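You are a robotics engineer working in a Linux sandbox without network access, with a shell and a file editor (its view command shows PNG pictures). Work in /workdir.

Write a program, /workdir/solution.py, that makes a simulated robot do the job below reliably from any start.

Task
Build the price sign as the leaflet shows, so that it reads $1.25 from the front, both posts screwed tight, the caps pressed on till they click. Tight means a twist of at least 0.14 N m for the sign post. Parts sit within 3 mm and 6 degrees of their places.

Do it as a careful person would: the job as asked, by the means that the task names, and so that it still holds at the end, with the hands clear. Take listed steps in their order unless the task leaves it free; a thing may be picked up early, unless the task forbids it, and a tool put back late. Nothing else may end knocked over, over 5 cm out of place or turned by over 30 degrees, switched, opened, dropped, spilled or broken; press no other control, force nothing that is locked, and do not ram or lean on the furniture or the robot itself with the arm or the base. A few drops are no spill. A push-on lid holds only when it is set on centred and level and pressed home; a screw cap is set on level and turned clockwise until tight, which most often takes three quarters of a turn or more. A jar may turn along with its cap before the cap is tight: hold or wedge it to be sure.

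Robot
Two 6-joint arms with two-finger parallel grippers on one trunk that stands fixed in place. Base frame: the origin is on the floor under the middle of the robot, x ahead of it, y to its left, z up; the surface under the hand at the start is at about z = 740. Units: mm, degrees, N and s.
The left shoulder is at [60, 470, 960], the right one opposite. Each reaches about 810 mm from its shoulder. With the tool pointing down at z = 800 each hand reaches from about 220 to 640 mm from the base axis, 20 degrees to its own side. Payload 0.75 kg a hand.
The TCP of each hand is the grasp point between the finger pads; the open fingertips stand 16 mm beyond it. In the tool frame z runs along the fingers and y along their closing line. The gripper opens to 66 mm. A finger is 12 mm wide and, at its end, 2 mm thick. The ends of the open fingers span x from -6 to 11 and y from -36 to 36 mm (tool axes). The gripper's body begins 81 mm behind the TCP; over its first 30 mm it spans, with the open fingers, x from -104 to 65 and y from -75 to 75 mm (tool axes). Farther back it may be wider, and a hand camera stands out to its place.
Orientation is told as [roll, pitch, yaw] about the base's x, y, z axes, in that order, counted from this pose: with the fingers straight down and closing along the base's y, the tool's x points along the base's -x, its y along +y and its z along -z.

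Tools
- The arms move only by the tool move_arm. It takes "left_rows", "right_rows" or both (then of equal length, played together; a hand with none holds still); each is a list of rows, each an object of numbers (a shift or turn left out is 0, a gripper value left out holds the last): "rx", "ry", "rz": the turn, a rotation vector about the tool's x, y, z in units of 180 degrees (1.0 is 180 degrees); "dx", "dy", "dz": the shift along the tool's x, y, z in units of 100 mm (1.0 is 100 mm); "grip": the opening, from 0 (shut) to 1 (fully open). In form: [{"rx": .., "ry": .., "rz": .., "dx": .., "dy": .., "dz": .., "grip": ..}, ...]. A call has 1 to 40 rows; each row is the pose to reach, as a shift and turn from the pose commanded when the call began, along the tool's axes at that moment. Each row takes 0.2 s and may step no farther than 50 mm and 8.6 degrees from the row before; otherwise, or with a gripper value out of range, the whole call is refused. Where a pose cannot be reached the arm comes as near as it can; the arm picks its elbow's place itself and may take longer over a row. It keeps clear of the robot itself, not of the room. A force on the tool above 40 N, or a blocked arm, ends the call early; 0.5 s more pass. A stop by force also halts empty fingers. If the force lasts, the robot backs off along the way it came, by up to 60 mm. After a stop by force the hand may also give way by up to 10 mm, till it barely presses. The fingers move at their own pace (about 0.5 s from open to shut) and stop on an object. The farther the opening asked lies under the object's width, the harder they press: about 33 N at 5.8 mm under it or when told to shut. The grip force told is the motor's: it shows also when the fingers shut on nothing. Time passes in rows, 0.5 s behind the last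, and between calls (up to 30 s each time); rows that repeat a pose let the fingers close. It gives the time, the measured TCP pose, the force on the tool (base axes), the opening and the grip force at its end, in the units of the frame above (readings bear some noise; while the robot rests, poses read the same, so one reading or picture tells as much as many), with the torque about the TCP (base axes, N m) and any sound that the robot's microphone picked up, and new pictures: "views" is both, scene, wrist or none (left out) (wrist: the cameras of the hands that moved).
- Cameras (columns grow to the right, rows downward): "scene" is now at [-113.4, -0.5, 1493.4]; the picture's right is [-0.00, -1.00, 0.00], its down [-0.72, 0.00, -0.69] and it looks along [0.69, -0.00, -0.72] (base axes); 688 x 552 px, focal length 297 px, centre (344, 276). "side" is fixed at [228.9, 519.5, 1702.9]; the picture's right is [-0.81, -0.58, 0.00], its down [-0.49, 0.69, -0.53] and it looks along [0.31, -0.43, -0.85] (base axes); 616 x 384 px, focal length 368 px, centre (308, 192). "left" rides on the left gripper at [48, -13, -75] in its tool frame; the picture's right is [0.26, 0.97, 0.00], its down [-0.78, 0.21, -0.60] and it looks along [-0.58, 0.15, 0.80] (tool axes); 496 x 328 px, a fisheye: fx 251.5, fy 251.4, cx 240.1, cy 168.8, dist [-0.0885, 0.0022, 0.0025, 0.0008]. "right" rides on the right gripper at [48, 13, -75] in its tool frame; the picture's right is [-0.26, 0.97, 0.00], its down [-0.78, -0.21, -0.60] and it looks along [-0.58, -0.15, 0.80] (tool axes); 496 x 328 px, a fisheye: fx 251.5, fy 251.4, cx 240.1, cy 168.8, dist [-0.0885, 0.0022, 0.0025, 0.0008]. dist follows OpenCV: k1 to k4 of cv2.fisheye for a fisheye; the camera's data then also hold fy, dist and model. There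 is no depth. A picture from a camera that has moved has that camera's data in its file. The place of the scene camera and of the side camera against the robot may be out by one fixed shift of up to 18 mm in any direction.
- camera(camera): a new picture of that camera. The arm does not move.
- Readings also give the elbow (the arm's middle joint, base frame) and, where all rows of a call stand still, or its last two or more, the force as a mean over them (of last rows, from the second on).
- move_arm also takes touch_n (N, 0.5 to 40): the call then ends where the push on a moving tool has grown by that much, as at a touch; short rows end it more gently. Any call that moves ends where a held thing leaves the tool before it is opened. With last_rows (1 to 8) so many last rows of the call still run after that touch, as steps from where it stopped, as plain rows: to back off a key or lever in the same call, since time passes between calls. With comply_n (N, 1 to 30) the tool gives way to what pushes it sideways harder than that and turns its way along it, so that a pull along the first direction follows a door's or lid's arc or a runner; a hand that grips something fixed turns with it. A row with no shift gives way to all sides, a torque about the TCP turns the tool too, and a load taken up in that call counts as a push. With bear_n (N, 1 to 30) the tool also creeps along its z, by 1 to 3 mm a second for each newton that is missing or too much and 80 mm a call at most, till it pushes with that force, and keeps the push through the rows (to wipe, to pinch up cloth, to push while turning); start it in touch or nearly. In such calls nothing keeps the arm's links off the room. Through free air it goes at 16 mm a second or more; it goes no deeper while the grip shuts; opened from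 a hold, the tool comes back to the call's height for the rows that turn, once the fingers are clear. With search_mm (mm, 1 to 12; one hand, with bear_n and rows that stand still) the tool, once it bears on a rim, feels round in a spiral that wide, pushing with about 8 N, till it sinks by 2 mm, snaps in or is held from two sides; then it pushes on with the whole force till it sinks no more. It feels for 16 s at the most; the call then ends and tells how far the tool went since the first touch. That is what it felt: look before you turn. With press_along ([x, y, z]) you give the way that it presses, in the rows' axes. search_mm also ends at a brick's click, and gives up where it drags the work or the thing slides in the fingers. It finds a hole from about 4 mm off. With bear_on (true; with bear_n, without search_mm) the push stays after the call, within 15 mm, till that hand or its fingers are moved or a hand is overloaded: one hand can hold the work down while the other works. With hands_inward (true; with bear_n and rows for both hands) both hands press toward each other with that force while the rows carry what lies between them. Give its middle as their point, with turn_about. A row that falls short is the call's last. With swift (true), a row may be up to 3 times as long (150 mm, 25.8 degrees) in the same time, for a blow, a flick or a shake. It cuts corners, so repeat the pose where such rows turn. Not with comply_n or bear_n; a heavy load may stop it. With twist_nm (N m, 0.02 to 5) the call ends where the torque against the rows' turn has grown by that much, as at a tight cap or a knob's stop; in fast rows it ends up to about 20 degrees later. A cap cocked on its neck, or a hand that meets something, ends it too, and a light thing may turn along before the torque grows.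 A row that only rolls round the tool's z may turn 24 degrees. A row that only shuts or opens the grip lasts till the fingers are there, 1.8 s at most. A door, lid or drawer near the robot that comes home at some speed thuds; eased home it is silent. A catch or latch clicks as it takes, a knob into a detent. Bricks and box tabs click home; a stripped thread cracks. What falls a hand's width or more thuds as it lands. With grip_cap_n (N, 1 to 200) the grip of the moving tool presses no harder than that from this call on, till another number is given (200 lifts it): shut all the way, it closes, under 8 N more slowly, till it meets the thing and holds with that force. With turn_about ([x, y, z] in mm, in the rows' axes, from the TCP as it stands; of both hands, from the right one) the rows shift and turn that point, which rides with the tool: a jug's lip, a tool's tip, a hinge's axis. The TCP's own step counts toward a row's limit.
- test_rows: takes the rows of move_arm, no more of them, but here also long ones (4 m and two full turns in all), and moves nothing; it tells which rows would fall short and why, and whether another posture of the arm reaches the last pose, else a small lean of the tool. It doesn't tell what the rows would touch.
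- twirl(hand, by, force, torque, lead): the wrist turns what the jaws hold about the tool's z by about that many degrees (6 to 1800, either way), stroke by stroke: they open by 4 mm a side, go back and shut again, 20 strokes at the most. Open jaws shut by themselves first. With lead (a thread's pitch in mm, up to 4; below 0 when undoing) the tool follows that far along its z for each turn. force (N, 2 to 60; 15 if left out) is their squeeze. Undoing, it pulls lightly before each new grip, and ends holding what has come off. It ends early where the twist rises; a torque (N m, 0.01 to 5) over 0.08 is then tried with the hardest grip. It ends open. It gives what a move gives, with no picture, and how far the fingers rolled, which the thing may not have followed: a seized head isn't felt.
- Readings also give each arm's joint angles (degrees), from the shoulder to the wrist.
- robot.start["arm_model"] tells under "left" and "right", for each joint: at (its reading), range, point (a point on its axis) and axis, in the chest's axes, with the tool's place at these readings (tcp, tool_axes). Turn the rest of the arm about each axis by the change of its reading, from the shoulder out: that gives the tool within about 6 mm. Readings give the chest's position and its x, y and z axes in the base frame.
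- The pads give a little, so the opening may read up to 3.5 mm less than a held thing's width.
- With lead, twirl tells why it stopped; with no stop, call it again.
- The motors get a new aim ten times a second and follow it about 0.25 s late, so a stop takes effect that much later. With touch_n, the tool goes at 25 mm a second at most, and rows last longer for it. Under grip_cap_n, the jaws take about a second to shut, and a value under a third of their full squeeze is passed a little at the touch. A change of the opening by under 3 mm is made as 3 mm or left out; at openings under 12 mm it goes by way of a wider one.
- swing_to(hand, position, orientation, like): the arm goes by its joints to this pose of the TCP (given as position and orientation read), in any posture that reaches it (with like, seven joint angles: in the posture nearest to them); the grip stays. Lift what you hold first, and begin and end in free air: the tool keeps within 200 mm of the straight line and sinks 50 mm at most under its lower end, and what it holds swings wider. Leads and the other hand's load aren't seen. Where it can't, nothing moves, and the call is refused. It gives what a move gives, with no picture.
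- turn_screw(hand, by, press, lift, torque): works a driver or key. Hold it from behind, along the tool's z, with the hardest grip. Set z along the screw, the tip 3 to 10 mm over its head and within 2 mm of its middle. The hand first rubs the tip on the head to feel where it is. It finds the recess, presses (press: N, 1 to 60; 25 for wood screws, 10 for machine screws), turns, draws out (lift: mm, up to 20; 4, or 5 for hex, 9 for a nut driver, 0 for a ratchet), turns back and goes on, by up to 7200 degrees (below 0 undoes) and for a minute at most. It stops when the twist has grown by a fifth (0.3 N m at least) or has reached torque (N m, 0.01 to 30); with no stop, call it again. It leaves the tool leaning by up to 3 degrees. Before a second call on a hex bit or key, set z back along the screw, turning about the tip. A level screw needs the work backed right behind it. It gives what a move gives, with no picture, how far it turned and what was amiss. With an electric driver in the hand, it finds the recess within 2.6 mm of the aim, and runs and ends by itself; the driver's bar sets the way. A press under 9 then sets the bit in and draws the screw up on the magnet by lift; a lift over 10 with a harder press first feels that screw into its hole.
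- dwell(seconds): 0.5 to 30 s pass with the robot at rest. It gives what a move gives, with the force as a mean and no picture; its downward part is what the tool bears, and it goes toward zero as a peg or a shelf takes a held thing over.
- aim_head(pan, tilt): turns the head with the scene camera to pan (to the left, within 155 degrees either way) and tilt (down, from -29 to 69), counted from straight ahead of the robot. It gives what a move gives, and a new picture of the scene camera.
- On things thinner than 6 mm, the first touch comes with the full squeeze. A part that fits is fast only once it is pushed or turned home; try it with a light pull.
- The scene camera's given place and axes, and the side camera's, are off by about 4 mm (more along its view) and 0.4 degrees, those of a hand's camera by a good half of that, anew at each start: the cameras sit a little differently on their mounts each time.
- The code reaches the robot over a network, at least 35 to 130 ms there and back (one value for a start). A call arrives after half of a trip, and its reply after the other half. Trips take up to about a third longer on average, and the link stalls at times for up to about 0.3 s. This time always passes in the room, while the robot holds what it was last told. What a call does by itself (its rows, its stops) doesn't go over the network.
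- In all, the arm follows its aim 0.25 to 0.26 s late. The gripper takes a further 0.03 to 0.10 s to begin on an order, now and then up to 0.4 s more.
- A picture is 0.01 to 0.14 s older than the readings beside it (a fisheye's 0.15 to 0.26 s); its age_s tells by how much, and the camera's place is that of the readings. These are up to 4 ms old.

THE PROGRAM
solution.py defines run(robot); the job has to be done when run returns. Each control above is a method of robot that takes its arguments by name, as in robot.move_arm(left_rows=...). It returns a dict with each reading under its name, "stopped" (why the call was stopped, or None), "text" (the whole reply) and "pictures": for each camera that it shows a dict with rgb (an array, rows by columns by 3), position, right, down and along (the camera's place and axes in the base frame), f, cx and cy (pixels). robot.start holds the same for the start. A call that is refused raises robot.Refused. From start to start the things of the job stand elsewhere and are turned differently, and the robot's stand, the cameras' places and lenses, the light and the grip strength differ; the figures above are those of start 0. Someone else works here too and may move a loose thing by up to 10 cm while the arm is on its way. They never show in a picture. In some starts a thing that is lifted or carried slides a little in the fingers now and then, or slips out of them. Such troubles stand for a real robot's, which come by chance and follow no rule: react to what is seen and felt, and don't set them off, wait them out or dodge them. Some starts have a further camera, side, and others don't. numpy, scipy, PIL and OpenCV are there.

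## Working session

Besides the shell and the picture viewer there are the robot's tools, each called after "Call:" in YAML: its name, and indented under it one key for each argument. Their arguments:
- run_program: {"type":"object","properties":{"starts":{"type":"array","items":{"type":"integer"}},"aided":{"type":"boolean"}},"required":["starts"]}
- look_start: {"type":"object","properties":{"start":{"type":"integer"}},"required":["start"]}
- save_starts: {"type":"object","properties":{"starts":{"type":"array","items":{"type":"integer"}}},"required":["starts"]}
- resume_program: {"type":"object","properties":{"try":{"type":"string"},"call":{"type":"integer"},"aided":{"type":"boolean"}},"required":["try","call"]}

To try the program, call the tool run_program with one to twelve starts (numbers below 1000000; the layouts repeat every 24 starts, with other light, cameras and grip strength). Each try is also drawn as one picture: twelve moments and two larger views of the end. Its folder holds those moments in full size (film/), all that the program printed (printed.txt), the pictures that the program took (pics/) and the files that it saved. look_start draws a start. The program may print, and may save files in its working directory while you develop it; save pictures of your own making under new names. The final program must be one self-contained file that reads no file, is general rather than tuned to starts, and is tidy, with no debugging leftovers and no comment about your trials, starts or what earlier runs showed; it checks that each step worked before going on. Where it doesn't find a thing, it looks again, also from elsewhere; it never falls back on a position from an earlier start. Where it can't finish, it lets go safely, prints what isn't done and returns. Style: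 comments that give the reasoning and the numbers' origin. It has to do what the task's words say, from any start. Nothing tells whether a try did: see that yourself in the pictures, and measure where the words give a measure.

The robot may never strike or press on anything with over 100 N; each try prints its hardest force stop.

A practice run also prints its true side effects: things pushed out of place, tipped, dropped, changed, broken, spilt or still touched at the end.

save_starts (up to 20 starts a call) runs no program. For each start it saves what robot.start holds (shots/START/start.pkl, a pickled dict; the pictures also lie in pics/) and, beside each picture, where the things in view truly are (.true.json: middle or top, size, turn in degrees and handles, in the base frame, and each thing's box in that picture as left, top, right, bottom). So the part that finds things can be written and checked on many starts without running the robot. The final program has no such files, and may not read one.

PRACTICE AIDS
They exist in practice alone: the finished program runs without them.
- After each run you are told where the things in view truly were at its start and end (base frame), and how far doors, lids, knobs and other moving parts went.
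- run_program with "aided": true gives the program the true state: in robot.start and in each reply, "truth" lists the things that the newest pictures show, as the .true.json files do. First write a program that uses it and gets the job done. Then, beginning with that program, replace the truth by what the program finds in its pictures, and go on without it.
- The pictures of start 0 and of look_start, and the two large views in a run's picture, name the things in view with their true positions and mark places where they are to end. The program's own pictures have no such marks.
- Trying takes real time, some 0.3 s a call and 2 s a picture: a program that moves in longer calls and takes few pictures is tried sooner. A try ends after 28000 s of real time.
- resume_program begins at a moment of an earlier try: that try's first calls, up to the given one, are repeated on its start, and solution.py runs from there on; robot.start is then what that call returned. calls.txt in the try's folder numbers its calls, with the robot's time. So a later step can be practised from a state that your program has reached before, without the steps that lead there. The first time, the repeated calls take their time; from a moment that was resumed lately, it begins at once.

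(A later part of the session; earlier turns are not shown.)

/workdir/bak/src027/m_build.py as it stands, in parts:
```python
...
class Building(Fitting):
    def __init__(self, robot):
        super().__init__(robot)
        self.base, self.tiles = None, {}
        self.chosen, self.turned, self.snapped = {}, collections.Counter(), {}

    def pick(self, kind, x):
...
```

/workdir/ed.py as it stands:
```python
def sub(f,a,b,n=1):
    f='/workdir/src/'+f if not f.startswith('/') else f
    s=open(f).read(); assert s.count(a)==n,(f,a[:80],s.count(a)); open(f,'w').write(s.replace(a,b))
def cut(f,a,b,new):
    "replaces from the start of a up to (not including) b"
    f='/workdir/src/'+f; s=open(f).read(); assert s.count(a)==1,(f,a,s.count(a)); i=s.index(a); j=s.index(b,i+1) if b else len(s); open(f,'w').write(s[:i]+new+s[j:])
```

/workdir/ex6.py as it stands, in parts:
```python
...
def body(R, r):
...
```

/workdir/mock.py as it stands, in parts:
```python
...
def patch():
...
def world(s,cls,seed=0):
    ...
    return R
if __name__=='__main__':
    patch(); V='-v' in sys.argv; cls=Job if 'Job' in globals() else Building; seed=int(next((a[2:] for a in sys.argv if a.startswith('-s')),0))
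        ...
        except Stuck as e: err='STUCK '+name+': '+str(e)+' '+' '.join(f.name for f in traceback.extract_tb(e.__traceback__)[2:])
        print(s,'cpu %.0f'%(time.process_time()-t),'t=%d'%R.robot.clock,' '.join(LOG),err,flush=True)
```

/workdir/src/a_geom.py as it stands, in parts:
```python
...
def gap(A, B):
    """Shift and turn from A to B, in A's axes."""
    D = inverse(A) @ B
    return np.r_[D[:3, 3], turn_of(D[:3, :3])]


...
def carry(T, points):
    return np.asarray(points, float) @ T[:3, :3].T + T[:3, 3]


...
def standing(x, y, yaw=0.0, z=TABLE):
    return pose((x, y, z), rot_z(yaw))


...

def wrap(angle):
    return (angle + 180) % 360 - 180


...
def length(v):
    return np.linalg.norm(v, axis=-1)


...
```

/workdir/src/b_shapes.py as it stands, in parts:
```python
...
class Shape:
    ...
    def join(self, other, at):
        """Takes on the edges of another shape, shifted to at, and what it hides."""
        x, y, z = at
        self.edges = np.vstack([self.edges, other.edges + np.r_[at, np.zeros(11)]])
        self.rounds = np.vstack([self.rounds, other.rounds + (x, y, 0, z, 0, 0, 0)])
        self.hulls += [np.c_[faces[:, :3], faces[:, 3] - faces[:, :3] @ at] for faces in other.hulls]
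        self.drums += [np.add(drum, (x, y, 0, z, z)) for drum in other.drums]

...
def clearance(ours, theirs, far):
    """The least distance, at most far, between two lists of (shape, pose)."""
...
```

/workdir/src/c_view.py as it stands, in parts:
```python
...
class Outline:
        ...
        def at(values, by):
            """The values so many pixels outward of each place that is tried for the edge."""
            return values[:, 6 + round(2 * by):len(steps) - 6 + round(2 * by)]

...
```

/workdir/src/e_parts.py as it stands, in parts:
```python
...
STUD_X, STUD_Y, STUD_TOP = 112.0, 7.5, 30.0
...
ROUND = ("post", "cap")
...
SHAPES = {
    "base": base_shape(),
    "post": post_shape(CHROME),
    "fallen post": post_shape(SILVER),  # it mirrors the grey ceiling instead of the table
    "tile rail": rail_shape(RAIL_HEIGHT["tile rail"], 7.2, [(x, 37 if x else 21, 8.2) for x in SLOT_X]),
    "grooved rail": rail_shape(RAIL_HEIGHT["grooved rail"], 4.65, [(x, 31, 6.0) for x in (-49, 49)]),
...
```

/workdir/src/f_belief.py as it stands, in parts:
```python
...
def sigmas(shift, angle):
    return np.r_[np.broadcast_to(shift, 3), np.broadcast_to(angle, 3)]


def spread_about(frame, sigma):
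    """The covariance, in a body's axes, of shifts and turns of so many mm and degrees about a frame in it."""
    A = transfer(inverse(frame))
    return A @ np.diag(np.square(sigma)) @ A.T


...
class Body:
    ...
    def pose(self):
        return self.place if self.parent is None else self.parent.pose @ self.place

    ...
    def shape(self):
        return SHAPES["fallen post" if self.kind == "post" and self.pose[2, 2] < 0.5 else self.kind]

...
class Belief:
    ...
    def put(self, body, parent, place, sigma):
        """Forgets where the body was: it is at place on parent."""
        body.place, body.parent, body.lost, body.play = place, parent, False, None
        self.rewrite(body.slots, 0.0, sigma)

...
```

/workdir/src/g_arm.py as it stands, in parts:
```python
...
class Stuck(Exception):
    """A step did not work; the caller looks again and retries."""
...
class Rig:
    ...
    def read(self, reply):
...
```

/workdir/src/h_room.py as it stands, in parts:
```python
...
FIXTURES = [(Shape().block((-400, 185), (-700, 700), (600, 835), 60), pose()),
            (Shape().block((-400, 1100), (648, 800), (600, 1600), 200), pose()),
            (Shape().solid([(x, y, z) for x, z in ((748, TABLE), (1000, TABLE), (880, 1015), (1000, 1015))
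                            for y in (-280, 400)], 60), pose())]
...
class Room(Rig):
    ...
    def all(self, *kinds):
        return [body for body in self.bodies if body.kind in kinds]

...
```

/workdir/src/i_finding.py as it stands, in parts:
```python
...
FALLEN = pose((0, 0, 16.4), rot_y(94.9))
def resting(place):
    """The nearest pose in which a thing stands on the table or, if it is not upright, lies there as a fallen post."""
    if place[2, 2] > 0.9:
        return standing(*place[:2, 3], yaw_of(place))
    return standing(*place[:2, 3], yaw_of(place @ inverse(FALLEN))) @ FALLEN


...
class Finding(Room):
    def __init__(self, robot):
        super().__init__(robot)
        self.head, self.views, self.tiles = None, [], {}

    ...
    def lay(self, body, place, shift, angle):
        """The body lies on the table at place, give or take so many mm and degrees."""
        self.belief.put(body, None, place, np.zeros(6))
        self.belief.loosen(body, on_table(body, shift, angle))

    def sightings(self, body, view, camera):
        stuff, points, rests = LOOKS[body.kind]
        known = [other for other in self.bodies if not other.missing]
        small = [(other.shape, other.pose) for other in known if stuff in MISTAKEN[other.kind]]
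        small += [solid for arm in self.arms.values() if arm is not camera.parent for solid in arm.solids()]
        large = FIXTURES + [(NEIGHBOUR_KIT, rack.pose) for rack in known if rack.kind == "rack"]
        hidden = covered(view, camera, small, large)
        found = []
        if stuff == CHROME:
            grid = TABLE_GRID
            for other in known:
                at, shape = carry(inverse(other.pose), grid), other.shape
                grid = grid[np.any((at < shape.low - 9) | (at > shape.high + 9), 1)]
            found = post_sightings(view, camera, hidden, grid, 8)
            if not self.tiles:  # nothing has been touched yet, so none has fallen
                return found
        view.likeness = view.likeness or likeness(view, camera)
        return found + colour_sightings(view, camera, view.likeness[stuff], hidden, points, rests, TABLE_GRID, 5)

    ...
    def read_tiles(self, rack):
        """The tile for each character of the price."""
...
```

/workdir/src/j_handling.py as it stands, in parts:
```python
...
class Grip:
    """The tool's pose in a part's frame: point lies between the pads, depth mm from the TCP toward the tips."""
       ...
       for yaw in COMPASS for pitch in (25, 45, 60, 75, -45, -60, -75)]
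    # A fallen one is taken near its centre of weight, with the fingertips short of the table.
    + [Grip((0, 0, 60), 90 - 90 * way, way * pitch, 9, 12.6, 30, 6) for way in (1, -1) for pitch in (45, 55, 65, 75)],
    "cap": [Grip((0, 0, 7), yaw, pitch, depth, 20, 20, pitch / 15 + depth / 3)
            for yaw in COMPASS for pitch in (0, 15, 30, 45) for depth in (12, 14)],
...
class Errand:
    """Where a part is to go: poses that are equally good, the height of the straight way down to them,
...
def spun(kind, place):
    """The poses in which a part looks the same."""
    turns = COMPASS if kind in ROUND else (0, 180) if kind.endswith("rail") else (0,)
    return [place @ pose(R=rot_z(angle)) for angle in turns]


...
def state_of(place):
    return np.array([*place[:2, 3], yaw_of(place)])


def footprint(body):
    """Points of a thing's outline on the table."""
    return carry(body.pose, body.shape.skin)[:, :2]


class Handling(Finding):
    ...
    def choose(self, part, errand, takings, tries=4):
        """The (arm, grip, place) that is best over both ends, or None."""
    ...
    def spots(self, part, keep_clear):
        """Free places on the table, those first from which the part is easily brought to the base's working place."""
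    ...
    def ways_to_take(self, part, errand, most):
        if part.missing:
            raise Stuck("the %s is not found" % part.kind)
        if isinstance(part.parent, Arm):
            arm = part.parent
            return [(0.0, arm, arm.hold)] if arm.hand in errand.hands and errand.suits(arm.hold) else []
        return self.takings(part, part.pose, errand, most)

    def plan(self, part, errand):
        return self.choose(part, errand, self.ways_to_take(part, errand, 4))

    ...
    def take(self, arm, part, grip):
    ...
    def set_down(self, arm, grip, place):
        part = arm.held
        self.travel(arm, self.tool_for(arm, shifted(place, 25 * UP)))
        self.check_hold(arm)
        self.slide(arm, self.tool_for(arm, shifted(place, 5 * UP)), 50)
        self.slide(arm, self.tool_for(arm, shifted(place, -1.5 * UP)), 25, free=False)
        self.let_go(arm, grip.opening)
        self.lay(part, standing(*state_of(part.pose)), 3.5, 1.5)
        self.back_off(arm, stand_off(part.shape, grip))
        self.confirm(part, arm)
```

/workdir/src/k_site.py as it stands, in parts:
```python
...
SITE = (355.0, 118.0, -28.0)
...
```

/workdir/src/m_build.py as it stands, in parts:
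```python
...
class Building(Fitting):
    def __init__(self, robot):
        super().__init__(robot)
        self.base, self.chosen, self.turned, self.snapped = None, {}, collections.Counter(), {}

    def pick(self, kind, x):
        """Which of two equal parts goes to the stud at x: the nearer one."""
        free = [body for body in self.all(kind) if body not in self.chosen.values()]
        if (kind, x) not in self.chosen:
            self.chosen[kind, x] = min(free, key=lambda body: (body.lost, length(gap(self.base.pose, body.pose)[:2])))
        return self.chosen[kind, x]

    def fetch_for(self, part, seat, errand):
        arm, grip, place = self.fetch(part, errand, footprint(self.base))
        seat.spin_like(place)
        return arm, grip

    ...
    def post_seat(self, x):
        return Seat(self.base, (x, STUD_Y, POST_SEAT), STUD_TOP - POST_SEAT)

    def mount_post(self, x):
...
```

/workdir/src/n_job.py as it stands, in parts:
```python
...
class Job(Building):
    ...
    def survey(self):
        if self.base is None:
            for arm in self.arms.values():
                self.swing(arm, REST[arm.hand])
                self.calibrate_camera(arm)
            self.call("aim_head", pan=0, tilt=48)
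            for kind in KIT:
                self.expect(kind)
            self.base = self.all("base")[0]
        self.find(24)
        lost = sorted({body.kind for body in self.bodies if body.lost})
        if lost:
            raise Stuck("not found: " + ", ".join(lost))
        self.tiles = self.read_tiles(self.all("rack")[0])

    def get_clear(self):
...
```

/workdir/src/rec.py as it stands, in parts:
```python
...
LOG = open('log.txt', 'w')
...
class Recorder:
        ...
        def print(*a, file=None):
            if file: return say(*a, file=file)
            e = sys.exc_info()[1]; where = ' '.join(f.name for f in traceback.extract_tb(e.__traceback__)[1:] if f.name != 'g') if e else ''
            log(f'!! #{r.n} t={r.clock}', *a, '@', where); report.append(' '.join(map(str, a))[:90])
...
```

View /workdir/v/a.png

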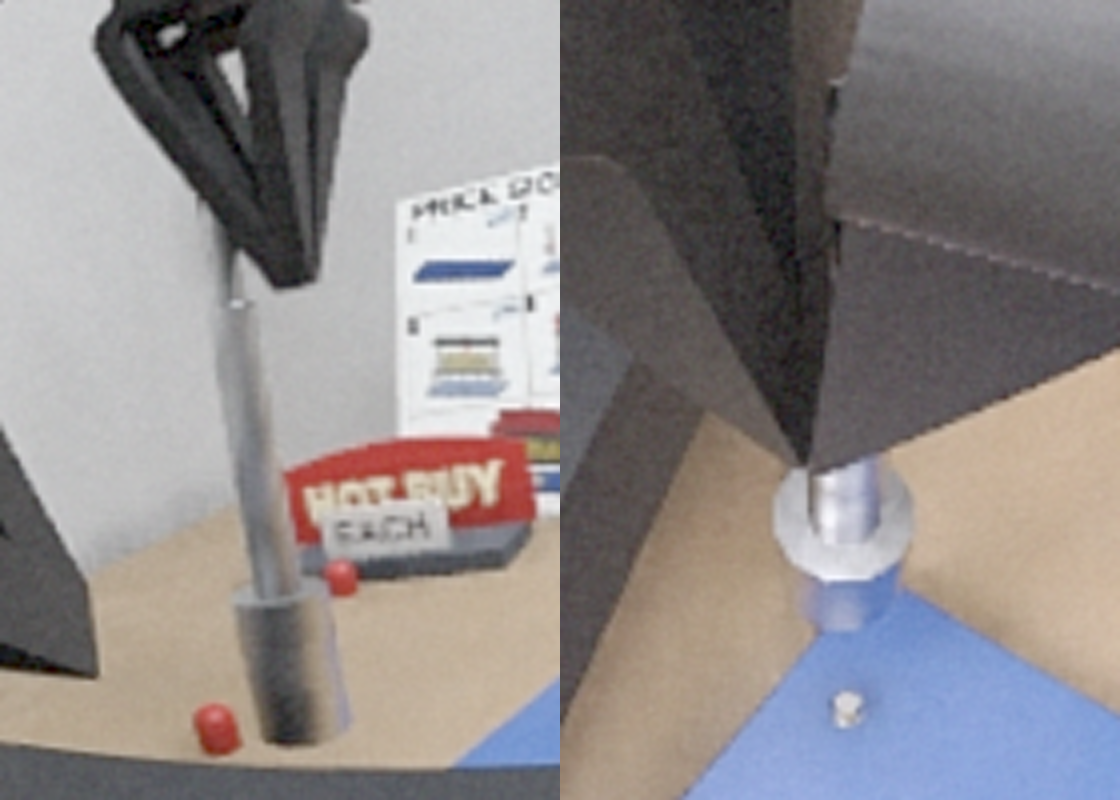

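```bash
cd /workdir; sed -n 100,142p src/i_finding.py; sed -n 150,205p src/j_handling.py; grep -n "2, 2\]" src/[a-z]_*.py
```

```text
def turns(angles):
    return [pose(R=rot_z(angle)) for angle in angles]


# A post that has fallen over rests on the upper edge of its foot and on its tip.
FALLEN = pose((0, 0, 16.4), rot_y(94.9))


def resting(place):
    """The nearest pose in which a thing stands on the table or, if it is not upright, lies there as a fallen post."""
    if place[2, 2] > 0.9:
        return standing(*place[:2, 3], yaw_of(place))
    return standing(*place[:2, 3], yaw_of(place @ inverse(FALLEN))) @ FALLEN


# For each kind: its stuff, points that show this stuff, and how it may rest on the table.
# The rack and the stand, which face the robot, are known by the plain rims of the tiles and of the red card in them.
LOOKS = {
    "rack": (YELLOW, scattered([np.add(at, (0.84 * x, -3, z)) for kind, at in CONTENTS["rack"]
                                for x in (SHAPES[kind].low[0], SHAPES[kind].high[0]) for z in range(18, 72, 9)]),
             turns(range(-130, -49, 4))),
    "stand": (RED, scattered([(x, 20, z) for x in range(-88, 89, 11)
                              for z in (21 if abs(x) > 70 else 74 - 14 * (x / 95) ** 2, 81 - 14 * (x / 95) ** 2)]),
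              turns(range(-130, -49, 8))),
    "base": (BLUE, scattered(SHAPES["base"].skin * 0.96), turns(range(0, 180, 4))),
    "tile rail": (DARK, scattered(SHAPES["tile rail"].skin * (1, 0.8, 0.9)), turns(range(0, 180, 3))),
    "grooved rail": (DARK, scattered(SHAPES["grooved rail"].skin * (1, 0.8, 0.9)), turns(range(0, 180, 3))),
    "cap": (RED, scattered(SHAPES["cap"].skin * 0.8), turns([0])),
    "post": (CHROME, scattered([(0, y, z) for z in range(2, 146, 5) for y in ((-6, 0, 6) if z < POST_FOOT else (0,))]),
             [turn @ FALLEN for turn in turns(range(0, 360, 3))]),
}
# The stuffs for which each kind could be taken.
MISTAKEN = {"base": (DARK,), "rack": (DARK,), "stand": (DARK,), "tile rail": (DARK, CHROME),
            "grooved rail": (DARK, CHROME), "tile": (YELLOW, DARK, CHROME), "point tile": (YELLOW, DARK, CHROME),
            "cap": (RED,), "header card": (RED, DARK), "foot card": (DARK,), "post": ()}
# Slots that tell the base's front from its back, and the tile rail from the grooved one: points in the
# slots, and the steps from there to points that are plain on either.
MARKS = {"base": ([(x, FOOT_SLOT_Y, BASE_TOP - 1) for x in range(-14, 15, 4)], [(0, -2 * FOOT_SLOT_Y, 0)]),
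         "tile rail": ([(x, 0, 19) for x in (-86, -80, -74, -4, 4, 74, 80, 86)], [(0, -7.5, 1), (0, 7.5, 1)])}


                    break
        return max(found, key=lambda item: item[0])[1:] if found else None

    def spots(self, part, keep_clear):
        """Free places on the table, those first from which the part is easily brought to the base's working place."""
        toward = np.array((380, 400) if part.kind in ROUND else (300, -20))
        others = [footprint(body) for body in self.bodies if body is not part and body.parent is None]
        taken = cKDTree(np.vstack(others + [keep_clear]))
        yaws = (0,) if part.kind in ROUND else range(-90, 90, 15)
        grid = itertools.product(range(240, 580, 20), range(-360, 620, 20), yaws)
        outline, berth = part.shape.skin[part.shape.skin[:, 2] == 0][::3], 55 if part.kind in ROUND else 28
        for x, y, yaw in sorted(grid, key=lambda spot: length(spot[:2] - toward)):
            points = carry(standing(x, y, yaw), outline)[:, :2]
            if points[:, 0].min() > 215 and points[:, 1].min() > -400 and taken.query(points)[0].min() > berth:
                yield standing(x, y, yaw)

    def relocate(self, part, keep_clear, then=None):
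        """Sets a part down on a free spot, if possible where it can be taken for the errand that follows."""
        takings, fallback = self.ways_to_take(part, Errand([], 0), 12)[:30], None
        for spot in itertools.islice(self.spots(part, keep_clear), 150):
            step = self.choose(part, Errand(spun(part.kind, spot), 30, play=20), takings, 2)
            fallback = fallback or step
            if step and (then is None or self.choose(part, then, self.takings(part, spot, then, 2), 1)):
                break
        else:
            step = fallback
        if step is None:
            raise Stuck("the %s cannot be moved from where it is" % part.kind)
        arm, grip, place = step
        self.take(arm, part, grip)
        self.set_down(arm, grip, place)

    def ways_to_take(self, part, errand, most):
        if part.missing:
            raise Stuck("the %s is not found" % part.kind)
        if isinstance(part.parent, Arm):
            arm = part.parent
            return [(0.0, arm, arm.hold)] if arm.hand in errand.hands and errand.suits(arm.hold) else []
        return self.takings(part, part.pose, errand, most)

    def plan(self, part, errand):
        return self.choose(part, errand, self.ways_to_take(part, errand, 4))

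    def fetch(self, part, errand, keep_clear):
        """Takes a part in a grip that suits the errand, if need be after setting it down within reach."""
        for _ in range(3):
            step = self.plan(part, errand)
            if step:
                self.take(step[0], part, step[1])
                return step
            if not stands(part):
                break
            self.relocate(part, keep_clear, errand)
        raise Stuck("no grip on the %s suits" % part.kind)

    def steer(self, arm, goal, shift, angle, tries=2):
src/a_geom.py:160:                     np.degrees(np.arccos(np.clip(M[2, 2], -1, 1))),
src/f_belief.py:42:        return SHAPES["fallen post" if self.kind == "post" and self.pose[2, 2] < 0.5 else self.kind]
src/h_room.py:200:    upright = body.place[2, 2] > 0.9
src/i_finding.py:112:    if place[2, 2] > 0.9:
src/l_fitting.py:86:        self.watch(arm, [goal(10), goal(-min(seat.entry, 15) * (lean[2, 2] > 0.99))], carry(seat.pose(seat.entry), watched))
src/m_build.py:73:            if length(post.place[:2, 2]) < np.radians(2.0) and length(carry(post.place, UP * 50)[:2]) < 2.5:
```

```bash
cd /workdir; cat > /tmp/e3.py <<'EOF'
from ed import sub, cut
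sub('a_geom.py', '''def wrap(angle):''', '''def upright(T):
    return T[2, 2] > 0.7


def wrap(angle):''')
sub('f_belief.py', 'self.kind == "post" and self.pose[2, 2] < 0.5 else', 'self.kind == "post" and not upright(self.pose) else')
sub('h_room.py', '''    upright = body.place[2, 2] > 0.9
    tilt, angle = 0.05 if upright else 2.0, 0.0 if upright and body.kind in ROUND else angle
    return spread_about(pose(R=body.place[:3, :3].T), sigmas((shift, shift, 0.1 if upright else 1.0), (tilt, tilt, angle)))
''', '''    rise, tilt = (0.1, 0.05) if upright(body.place) else (0.5, 0.5)
    angle = 0.0 if upright(body.place) and body.kind in ROUND else angle
    return spread_about(pose(R=body.place[:3, :3].T), sigmas((shift, shift, rise), (tilt, tilt, angle)))
''')
sub('i_finding.py', "    if place[2, 2] > 0.9:\n", "    if upright(place):\n")
sub('i_finding.py', "self.head, self.views, self.tiles = None, [], {}", "self.head, self.views, self.surveyed = None, [], False")
sub('i_finding.py', "if not self.tiles:  # nothing", "if not self.surveyed:  # nothing")
sub('m_build.py', '''        self.base, self.chosen, self.turned, self.snapped = None, {}, collections.Counter(), {}
''', '''        self.base, self.tiles = None, {}
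        self.chosen, self.turned, self.snapped = {}, collections.Counter(), {}
''')
sub('n_job.py', '''        self.tiles = self.read_tiles(self.all("rack")[0])
''', '''        self.tiles, self.surveyed = self.read_tiles(self.all("rack")[0]), True
''')
cut('j_handling.py', "    # A fallen one is taken near", '    "cap": [Grip', '''    # A fallen one is taken near its centre of weight, 43 mm from its foot, with the fingertips short of the table.
    + [Grip((0, 0, z), 90 - 90 * way, way * pitch, depth, 12.6, 18, depth / 2 + (pitch > 90))
       for z, depth in ((60, 10.5), (85, 12.5)) for way in (1, -1) for pitch in (50, 58, 66, 74, 82, 95, 110, 125, 140)],
''')
cut('j_handling.py', "    def spots(self", "    def ways_to_take", '''    def spots(self, part, rest, keep_clear):
        """Free places on the table for a part that rests so; those first from which it is easily brought to the base."""
        toward = np.array((380, 400) if part.kind in ROUND else (300, -20))
        others = [footprint(body) for body in self.bodies if body is not part and body.parent is None]
        taken = cKDTree(np.vstack(others + [keep_clear]))
        # A post is laid across the left arm's reach, where the hand can lean far along it.
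        yaws = range(-90, 90, 15) if part.kind not in ROUND else (0,) if upright(rest) else (75, 255)
        grid = itertools.product(range(240, 580, 20), range(-360, 620, 20), yaws)
        outline, berth = carry(rest, part.shape.skin[::3]), 55 if part.kind in ROUND else 28
        for x, y, yaw in sorted(grid, key=lambda spot: length(spot[:2] - toward)):
            points = carry(standing(x, y, yaw), outline)[:, :2]
            if points[:, 0].min() > 215 and points[:, 1].min() > -400 and taken.query(points)[0].min() > berth:
                yield standing(x, y, yaw) @ rest

    def parking(self, part, takings, spots, then):
        """The (arm, grip, place) for the first of the spots that suits the errand that follows, else for any."""
        fallback = None
        for spot in itertools.islice(spots, 150):
            step = self.choose(part, Errand(spun(part.kind, spot), 30, play=20), takings, 2)
            if step and (then is None or self.choose(part, then, self.takings(part, spot, then, 2), 1)):
                return step
            fallback = fallback or step
        return fallback

    def relocate(self, part, keep_clear, then=None):
        """Stands a part on a free spot. A fallen post that cannot be stood up from where it lies is laid elsewhere."""
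        takings = self.ways_to_take(part, Errand([], 0), 12)[:30]
        step = self.parking(part, takings, self.spots(part, pose(), keep_clear), then)
        if step is None and not upright(part.pose):
            step = self.parking(part, takings, self.spots(part, FALLEN, keep_clear), None)
        if step is None:
            raise Stuck("the %s cannot be moved from where it is" % part.kind)
        arm, grip, place = step
        self.take(arm, part, grip)
        self.set_down(arm, grip, place)

''')
sub('j_handling.py', '''        for _ in range(3):
            step = self.plan(part, errand)''', '''        for _ in range(4):
            step = self.plan(part, errand)''')
sub('j_handling.py', "self.lay(part, standing(*state_of(part.pose)), 3.5, 1.5)", "self.lay(part, resting(part.pose), 3.5, 1.5)")
cut('m_build.py', "    def pick(self", "    def fetch_for", '''    def pick(self, kind, x):
        """Which of two equal parts goes to the stud at x: until one has been taken, the nearer that stands ready."""
        if (kind, x) not in self.chosen or self.chosen[kind, x].parent is None:
            self.chosen[kind, x] = min((body for body in self.all(kind) if body.parent is None), key=lambda body: (
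                body.lost, not upright(body.pose), length(gap(self.base.pose, body.pose)[:2])))
        return self.chosen[kind, x]

''')
EOF
PYTHONPATH=/workdir python /tmp/e3.py; sed -i 's/R.chosen\[.post.,STUD_X\]=post; //' t101.py; cat > t101.py <<'EOF'
# mock: fallen posts. python t101.py seed count   (the other post is mounted in half of the cases)
exec(open('mock.py').read().split("if __name__")[0])
patch(); rng=np.random.default_rng(int(sys.argv[1])); done=0
while done<int(sys.argv[2]):
    s=int(rng.integers(24)); R=world(s,Job,int(sys.argv[1])); R.base.place=standing(*SITE)
    post,other=R.all('post')[::rng.choice([1,-1])]; k=rng.uniform(0,.8); stud=carry(R.base.pose,(-STUD_X,STUD_Y,0))
    post.place=standing(*((1-k)*post.place[:2,3]+k*stud[:2]+rng.normal(0,30,2)),rng.uniform(0,360))@FALLEN
    R.belief.put(other,R.base,R.post_seat(STUD_X).place,np.zeros(6)); R.chosen['post',STUD_X]=other
    oth=[(b.shape,b.pose) for b in R.bodies if b is not post]
    if clearance([(post.shape,post.pose)],oth+FIXTURES,5)<1 or any(clearance([(R.base.shape,R.base.pose)],[o],5)<5 for o in oth if o[0] is not R.base.shape and o[0] is not other.shape): continue
    done+=1; LOG.clear(); at=post.pose.copy(); t=time.process_time(); err=''
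    try: R.mount_post(-STUD_X)
    except Stuck as e: err='STUCK '+str(e)+' '+' '.join(f.name for f in traceback.extract_tb(e.__traceback__)[2:])
    print(s,at[:2,3].round(),at[:2,2].round(1),'room %.0f'%clearance([(SHAPES['post'],at)],oth,99),'cpu %.0f'%(time.process_time()-t),' '.join(LOG[:3]),err,flush=True)
EOF
(OMP_NUM_THREADS=1 timeout 570 python t101.py 1 16 > m1.txt 2>&1 & OMP_NUM_THREADS=1 timeout 570 python t101.py 2 16 > m2.txt 2>&1; wait); cut -c1-170 m1.txt m2.txt
```

```text
20 [362. 205.] [1.  0.2] room 16 cpu 3 pot:l66 pot:l0 pot:l0 
20 [323. 204.] [-0.3  0.9] room 3 cpu 3 pot:l58 pot:l0 pot:l0 
2 [357. 192.] [-0.1  1. ] room 10 cpu 4 pot:l58 pot:l0 pot:l0 
2 [395. 205.] [ 1.  -0.2] room 30 cpu 7 pot:l74 pot:l0 pot:l0 
18 [397. 220.] [0.9 0.4] room 39 cpu 4 pot:l74 pot:l0 pot:l0 
1 [277. 247.] [0.4 0.9] room 28 cpu 16 pot:l58 pot:l0 pot:l0 
23 [452. 292.] [ 1.  -0.2] room 19 cpu 4 pot:l82 pot:l0 pot:l0 
7 [341. 204.] [-0.4  0.9] room 9 cpu 4 pot:l58 pot:l0 pot:l0 
12 [482. 211.] [ 0.4 -0.9] room 19 cpu 16 pot:l110 pot:l95 pot:l0 
6 [402. 224.] [0. 1.] room 32 cpu 4 pot:l58 pot:l0 pot:l0 
3 [566. 276.] [-0.3 -0.9] room 19 cpu 5 pot:l-66 pot:l0 pot:l0 
13 [347. 262.] [-0.4  0.9] room 5 cpu 4 pot:l58 pot:l0 pot:l0 
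6 [406. 368.] [0.6 0.8] room 20 cpu 4 pot:l66 pot:l0 pot:l0 
2 [419. 171.] [0.7 0.7] room 21 cpu 6 pot:l74 pot:l0 pot:l0 
23 [327. 331.] [ 0.5 -0.8] room 41 cpu 3 pot:l66 pot:l0 pot:l0 
12 [372. 253.] [ 1.  -0.1] room 53 cpu 6 pot:l74 pot:l0 pot:l0 
7 [453. 249.] [-0.9  0.5] room 99 cpu 13 pot:l-110 pot:l74 pot:l0 
7 [444. 236.] [-0.4  0.9] room 65 cpu 3 pot:l-50 pot:l0 pot:l0 
21 [367. 230.] [0.8 0.6] room 13 cpu 28 pot:l58 pot:l0 pot:l0 
10 [384. 226.] [-0.9  0.4] room 41 cpu 4 pot:l95 pot:l0 pot:l0 
15 [396. 166.] [1.  0.2] room 5 cpu 4 pot:l74 pot:l0 pot:l0 
12 [454. 250.] [-0.7  0.7] room 28 cpu 4 pot:l58 pot:l0 pot:l0 
23 [445. 269.] [ 0.5 -0.9] room 39 cpu 7 pot:l74 pot:l0 pot:l0 
11 [362. 228.] [-0.9  0.3] room 29 cpu 4 pot:l95 pot:l0 pot:l0 
6 [551. 309.] [-1.  -0.1] room 48 cpu 4 pot:l-50 pot:l0 pot:l0 
15 [384. 225.] [-0.3  0.9] room 37 cpu 4 pot:l58 pot:l0 pot:l0 
6 [426. 384.] [0.9 0.4] room 29 cpu 6 pot:l74 pot:l0 pot:l0 
1 [334. 289.] [ 0.4 -0.9] room 5 cpu 9 pot:l74 pot:l0 pot:l0 
15 [339. 283.] [1. 0.] room 59 cpu 3 pot:l66 pot:l0 pot:l0 
12 [551. 203.] [0. 1.] room 35 cpu 6 pot:l74 pot:l0 pot:l0 
20 [325. 213.] [0.1 1. ] room 13 cpu 3 pot:l58 pot:l0 pot:l0 
19 [393. 208.] [ 1.  -0.2] room 32 cpu 4 pot:l74 pot:l0 pot:l0 
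```

```bash
cd /workdir && cp bak/final025.py solution.py && ls && ls src bak && wc -l src/*.py
```

```text
audit.py
bak
bundle.pkl
bundle.py
bundle2.py
capfit.pkl
caplooks.pkl
dead.py
dev.py
ed.py
ex1.py
ex2.py
ex3.py
ex4.py
ex5.py
ex6.py
ex7.py
ex8.py
ex9.py
exlib.py
faces.pkl
jb.py
lay.py
lg.py
looks13.pkl
m1.txt
m2.txt
mk.py
mock.py
mockall.sh
mounts.pkl
mv.py
mv13.pkl
mv16.pkl
pics
pulls.pkl
refine.py
rp.py
runs
seq
seq.py
shots
solution.py
src
st.py
start0
t1.py
t10.py
t100.py
t101.py
t102.py
t11.py
t12.py
t13.py
t14.py
t15.py
t16.py
t17.py
t18.py
t19.py
t2.py
t20.py
t21.py
t22.py
t23.py
t24.py
t25.py
t26.py
t27.py
t28.py
t29.py
t3.py
t30.py
t31.py
t32.py
t33.py
t34.py
t35.py
t36.py
t37.py
t38.py
t39.py
t4.py
t40.py
t41.py
t42.py
t43.py
t44.py
t45.py
t46.py
t47.py
t48.py
t49.py
t5.py
t50.py
t51.py
t52.py
t53.py
t54.py
t55.py
t56.py
t6.py
t60.py
t61.py
t62.py
t63.py
t64.py
t65.py
t66.py
t67.py
t7.py
t70.py
t71.py
t72.py
t73.py
t74.py
t75.py
t76.py
t77.py
t78.py
t79.py
t8.py
t80.py
t81.py
t82.py
t83.py
t84.py
t85.py
t86.py
t87.py
t88.py
t89.py
t9.py
t90.py
t91.py
t92.py
t93.py
t94.py
t95.py
t96.py
t97.py
t98.py
t99.py
tile.py
tj.py
v
views.pkl
zoom.py
bak:
final025.py
src018
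src020
src021
src022
src023
src024
src025
src027
src_fallen

src:
a_geom.py
b_shapes.py
c_view.py
d_hand.py
e_parts.py
explib.py
f_belief.py
g_arm.py
h_room.py
i_finding.py
j_handling.py
k_site.py
l_fitting.py
m_build.py
n_job.py
rec.py
   172 src/a_geom.py
   176 src/b_shapes.py
   193 src/c_view.py
    59 src/d_hand.py
    92 src/e_parts.py
    77 src/explib.py
   149 src/f_belief.py
   236 src/g_arm.py
   234 src/h_room.py
   373 src/i_finding.py
   328 src/j_handling.py
   223 src/k_site.py
   204 src/l_fitting.py
   275 src/m_build.py
    99 src/n_job.py
   144 src/rec.py
  3034 total
```

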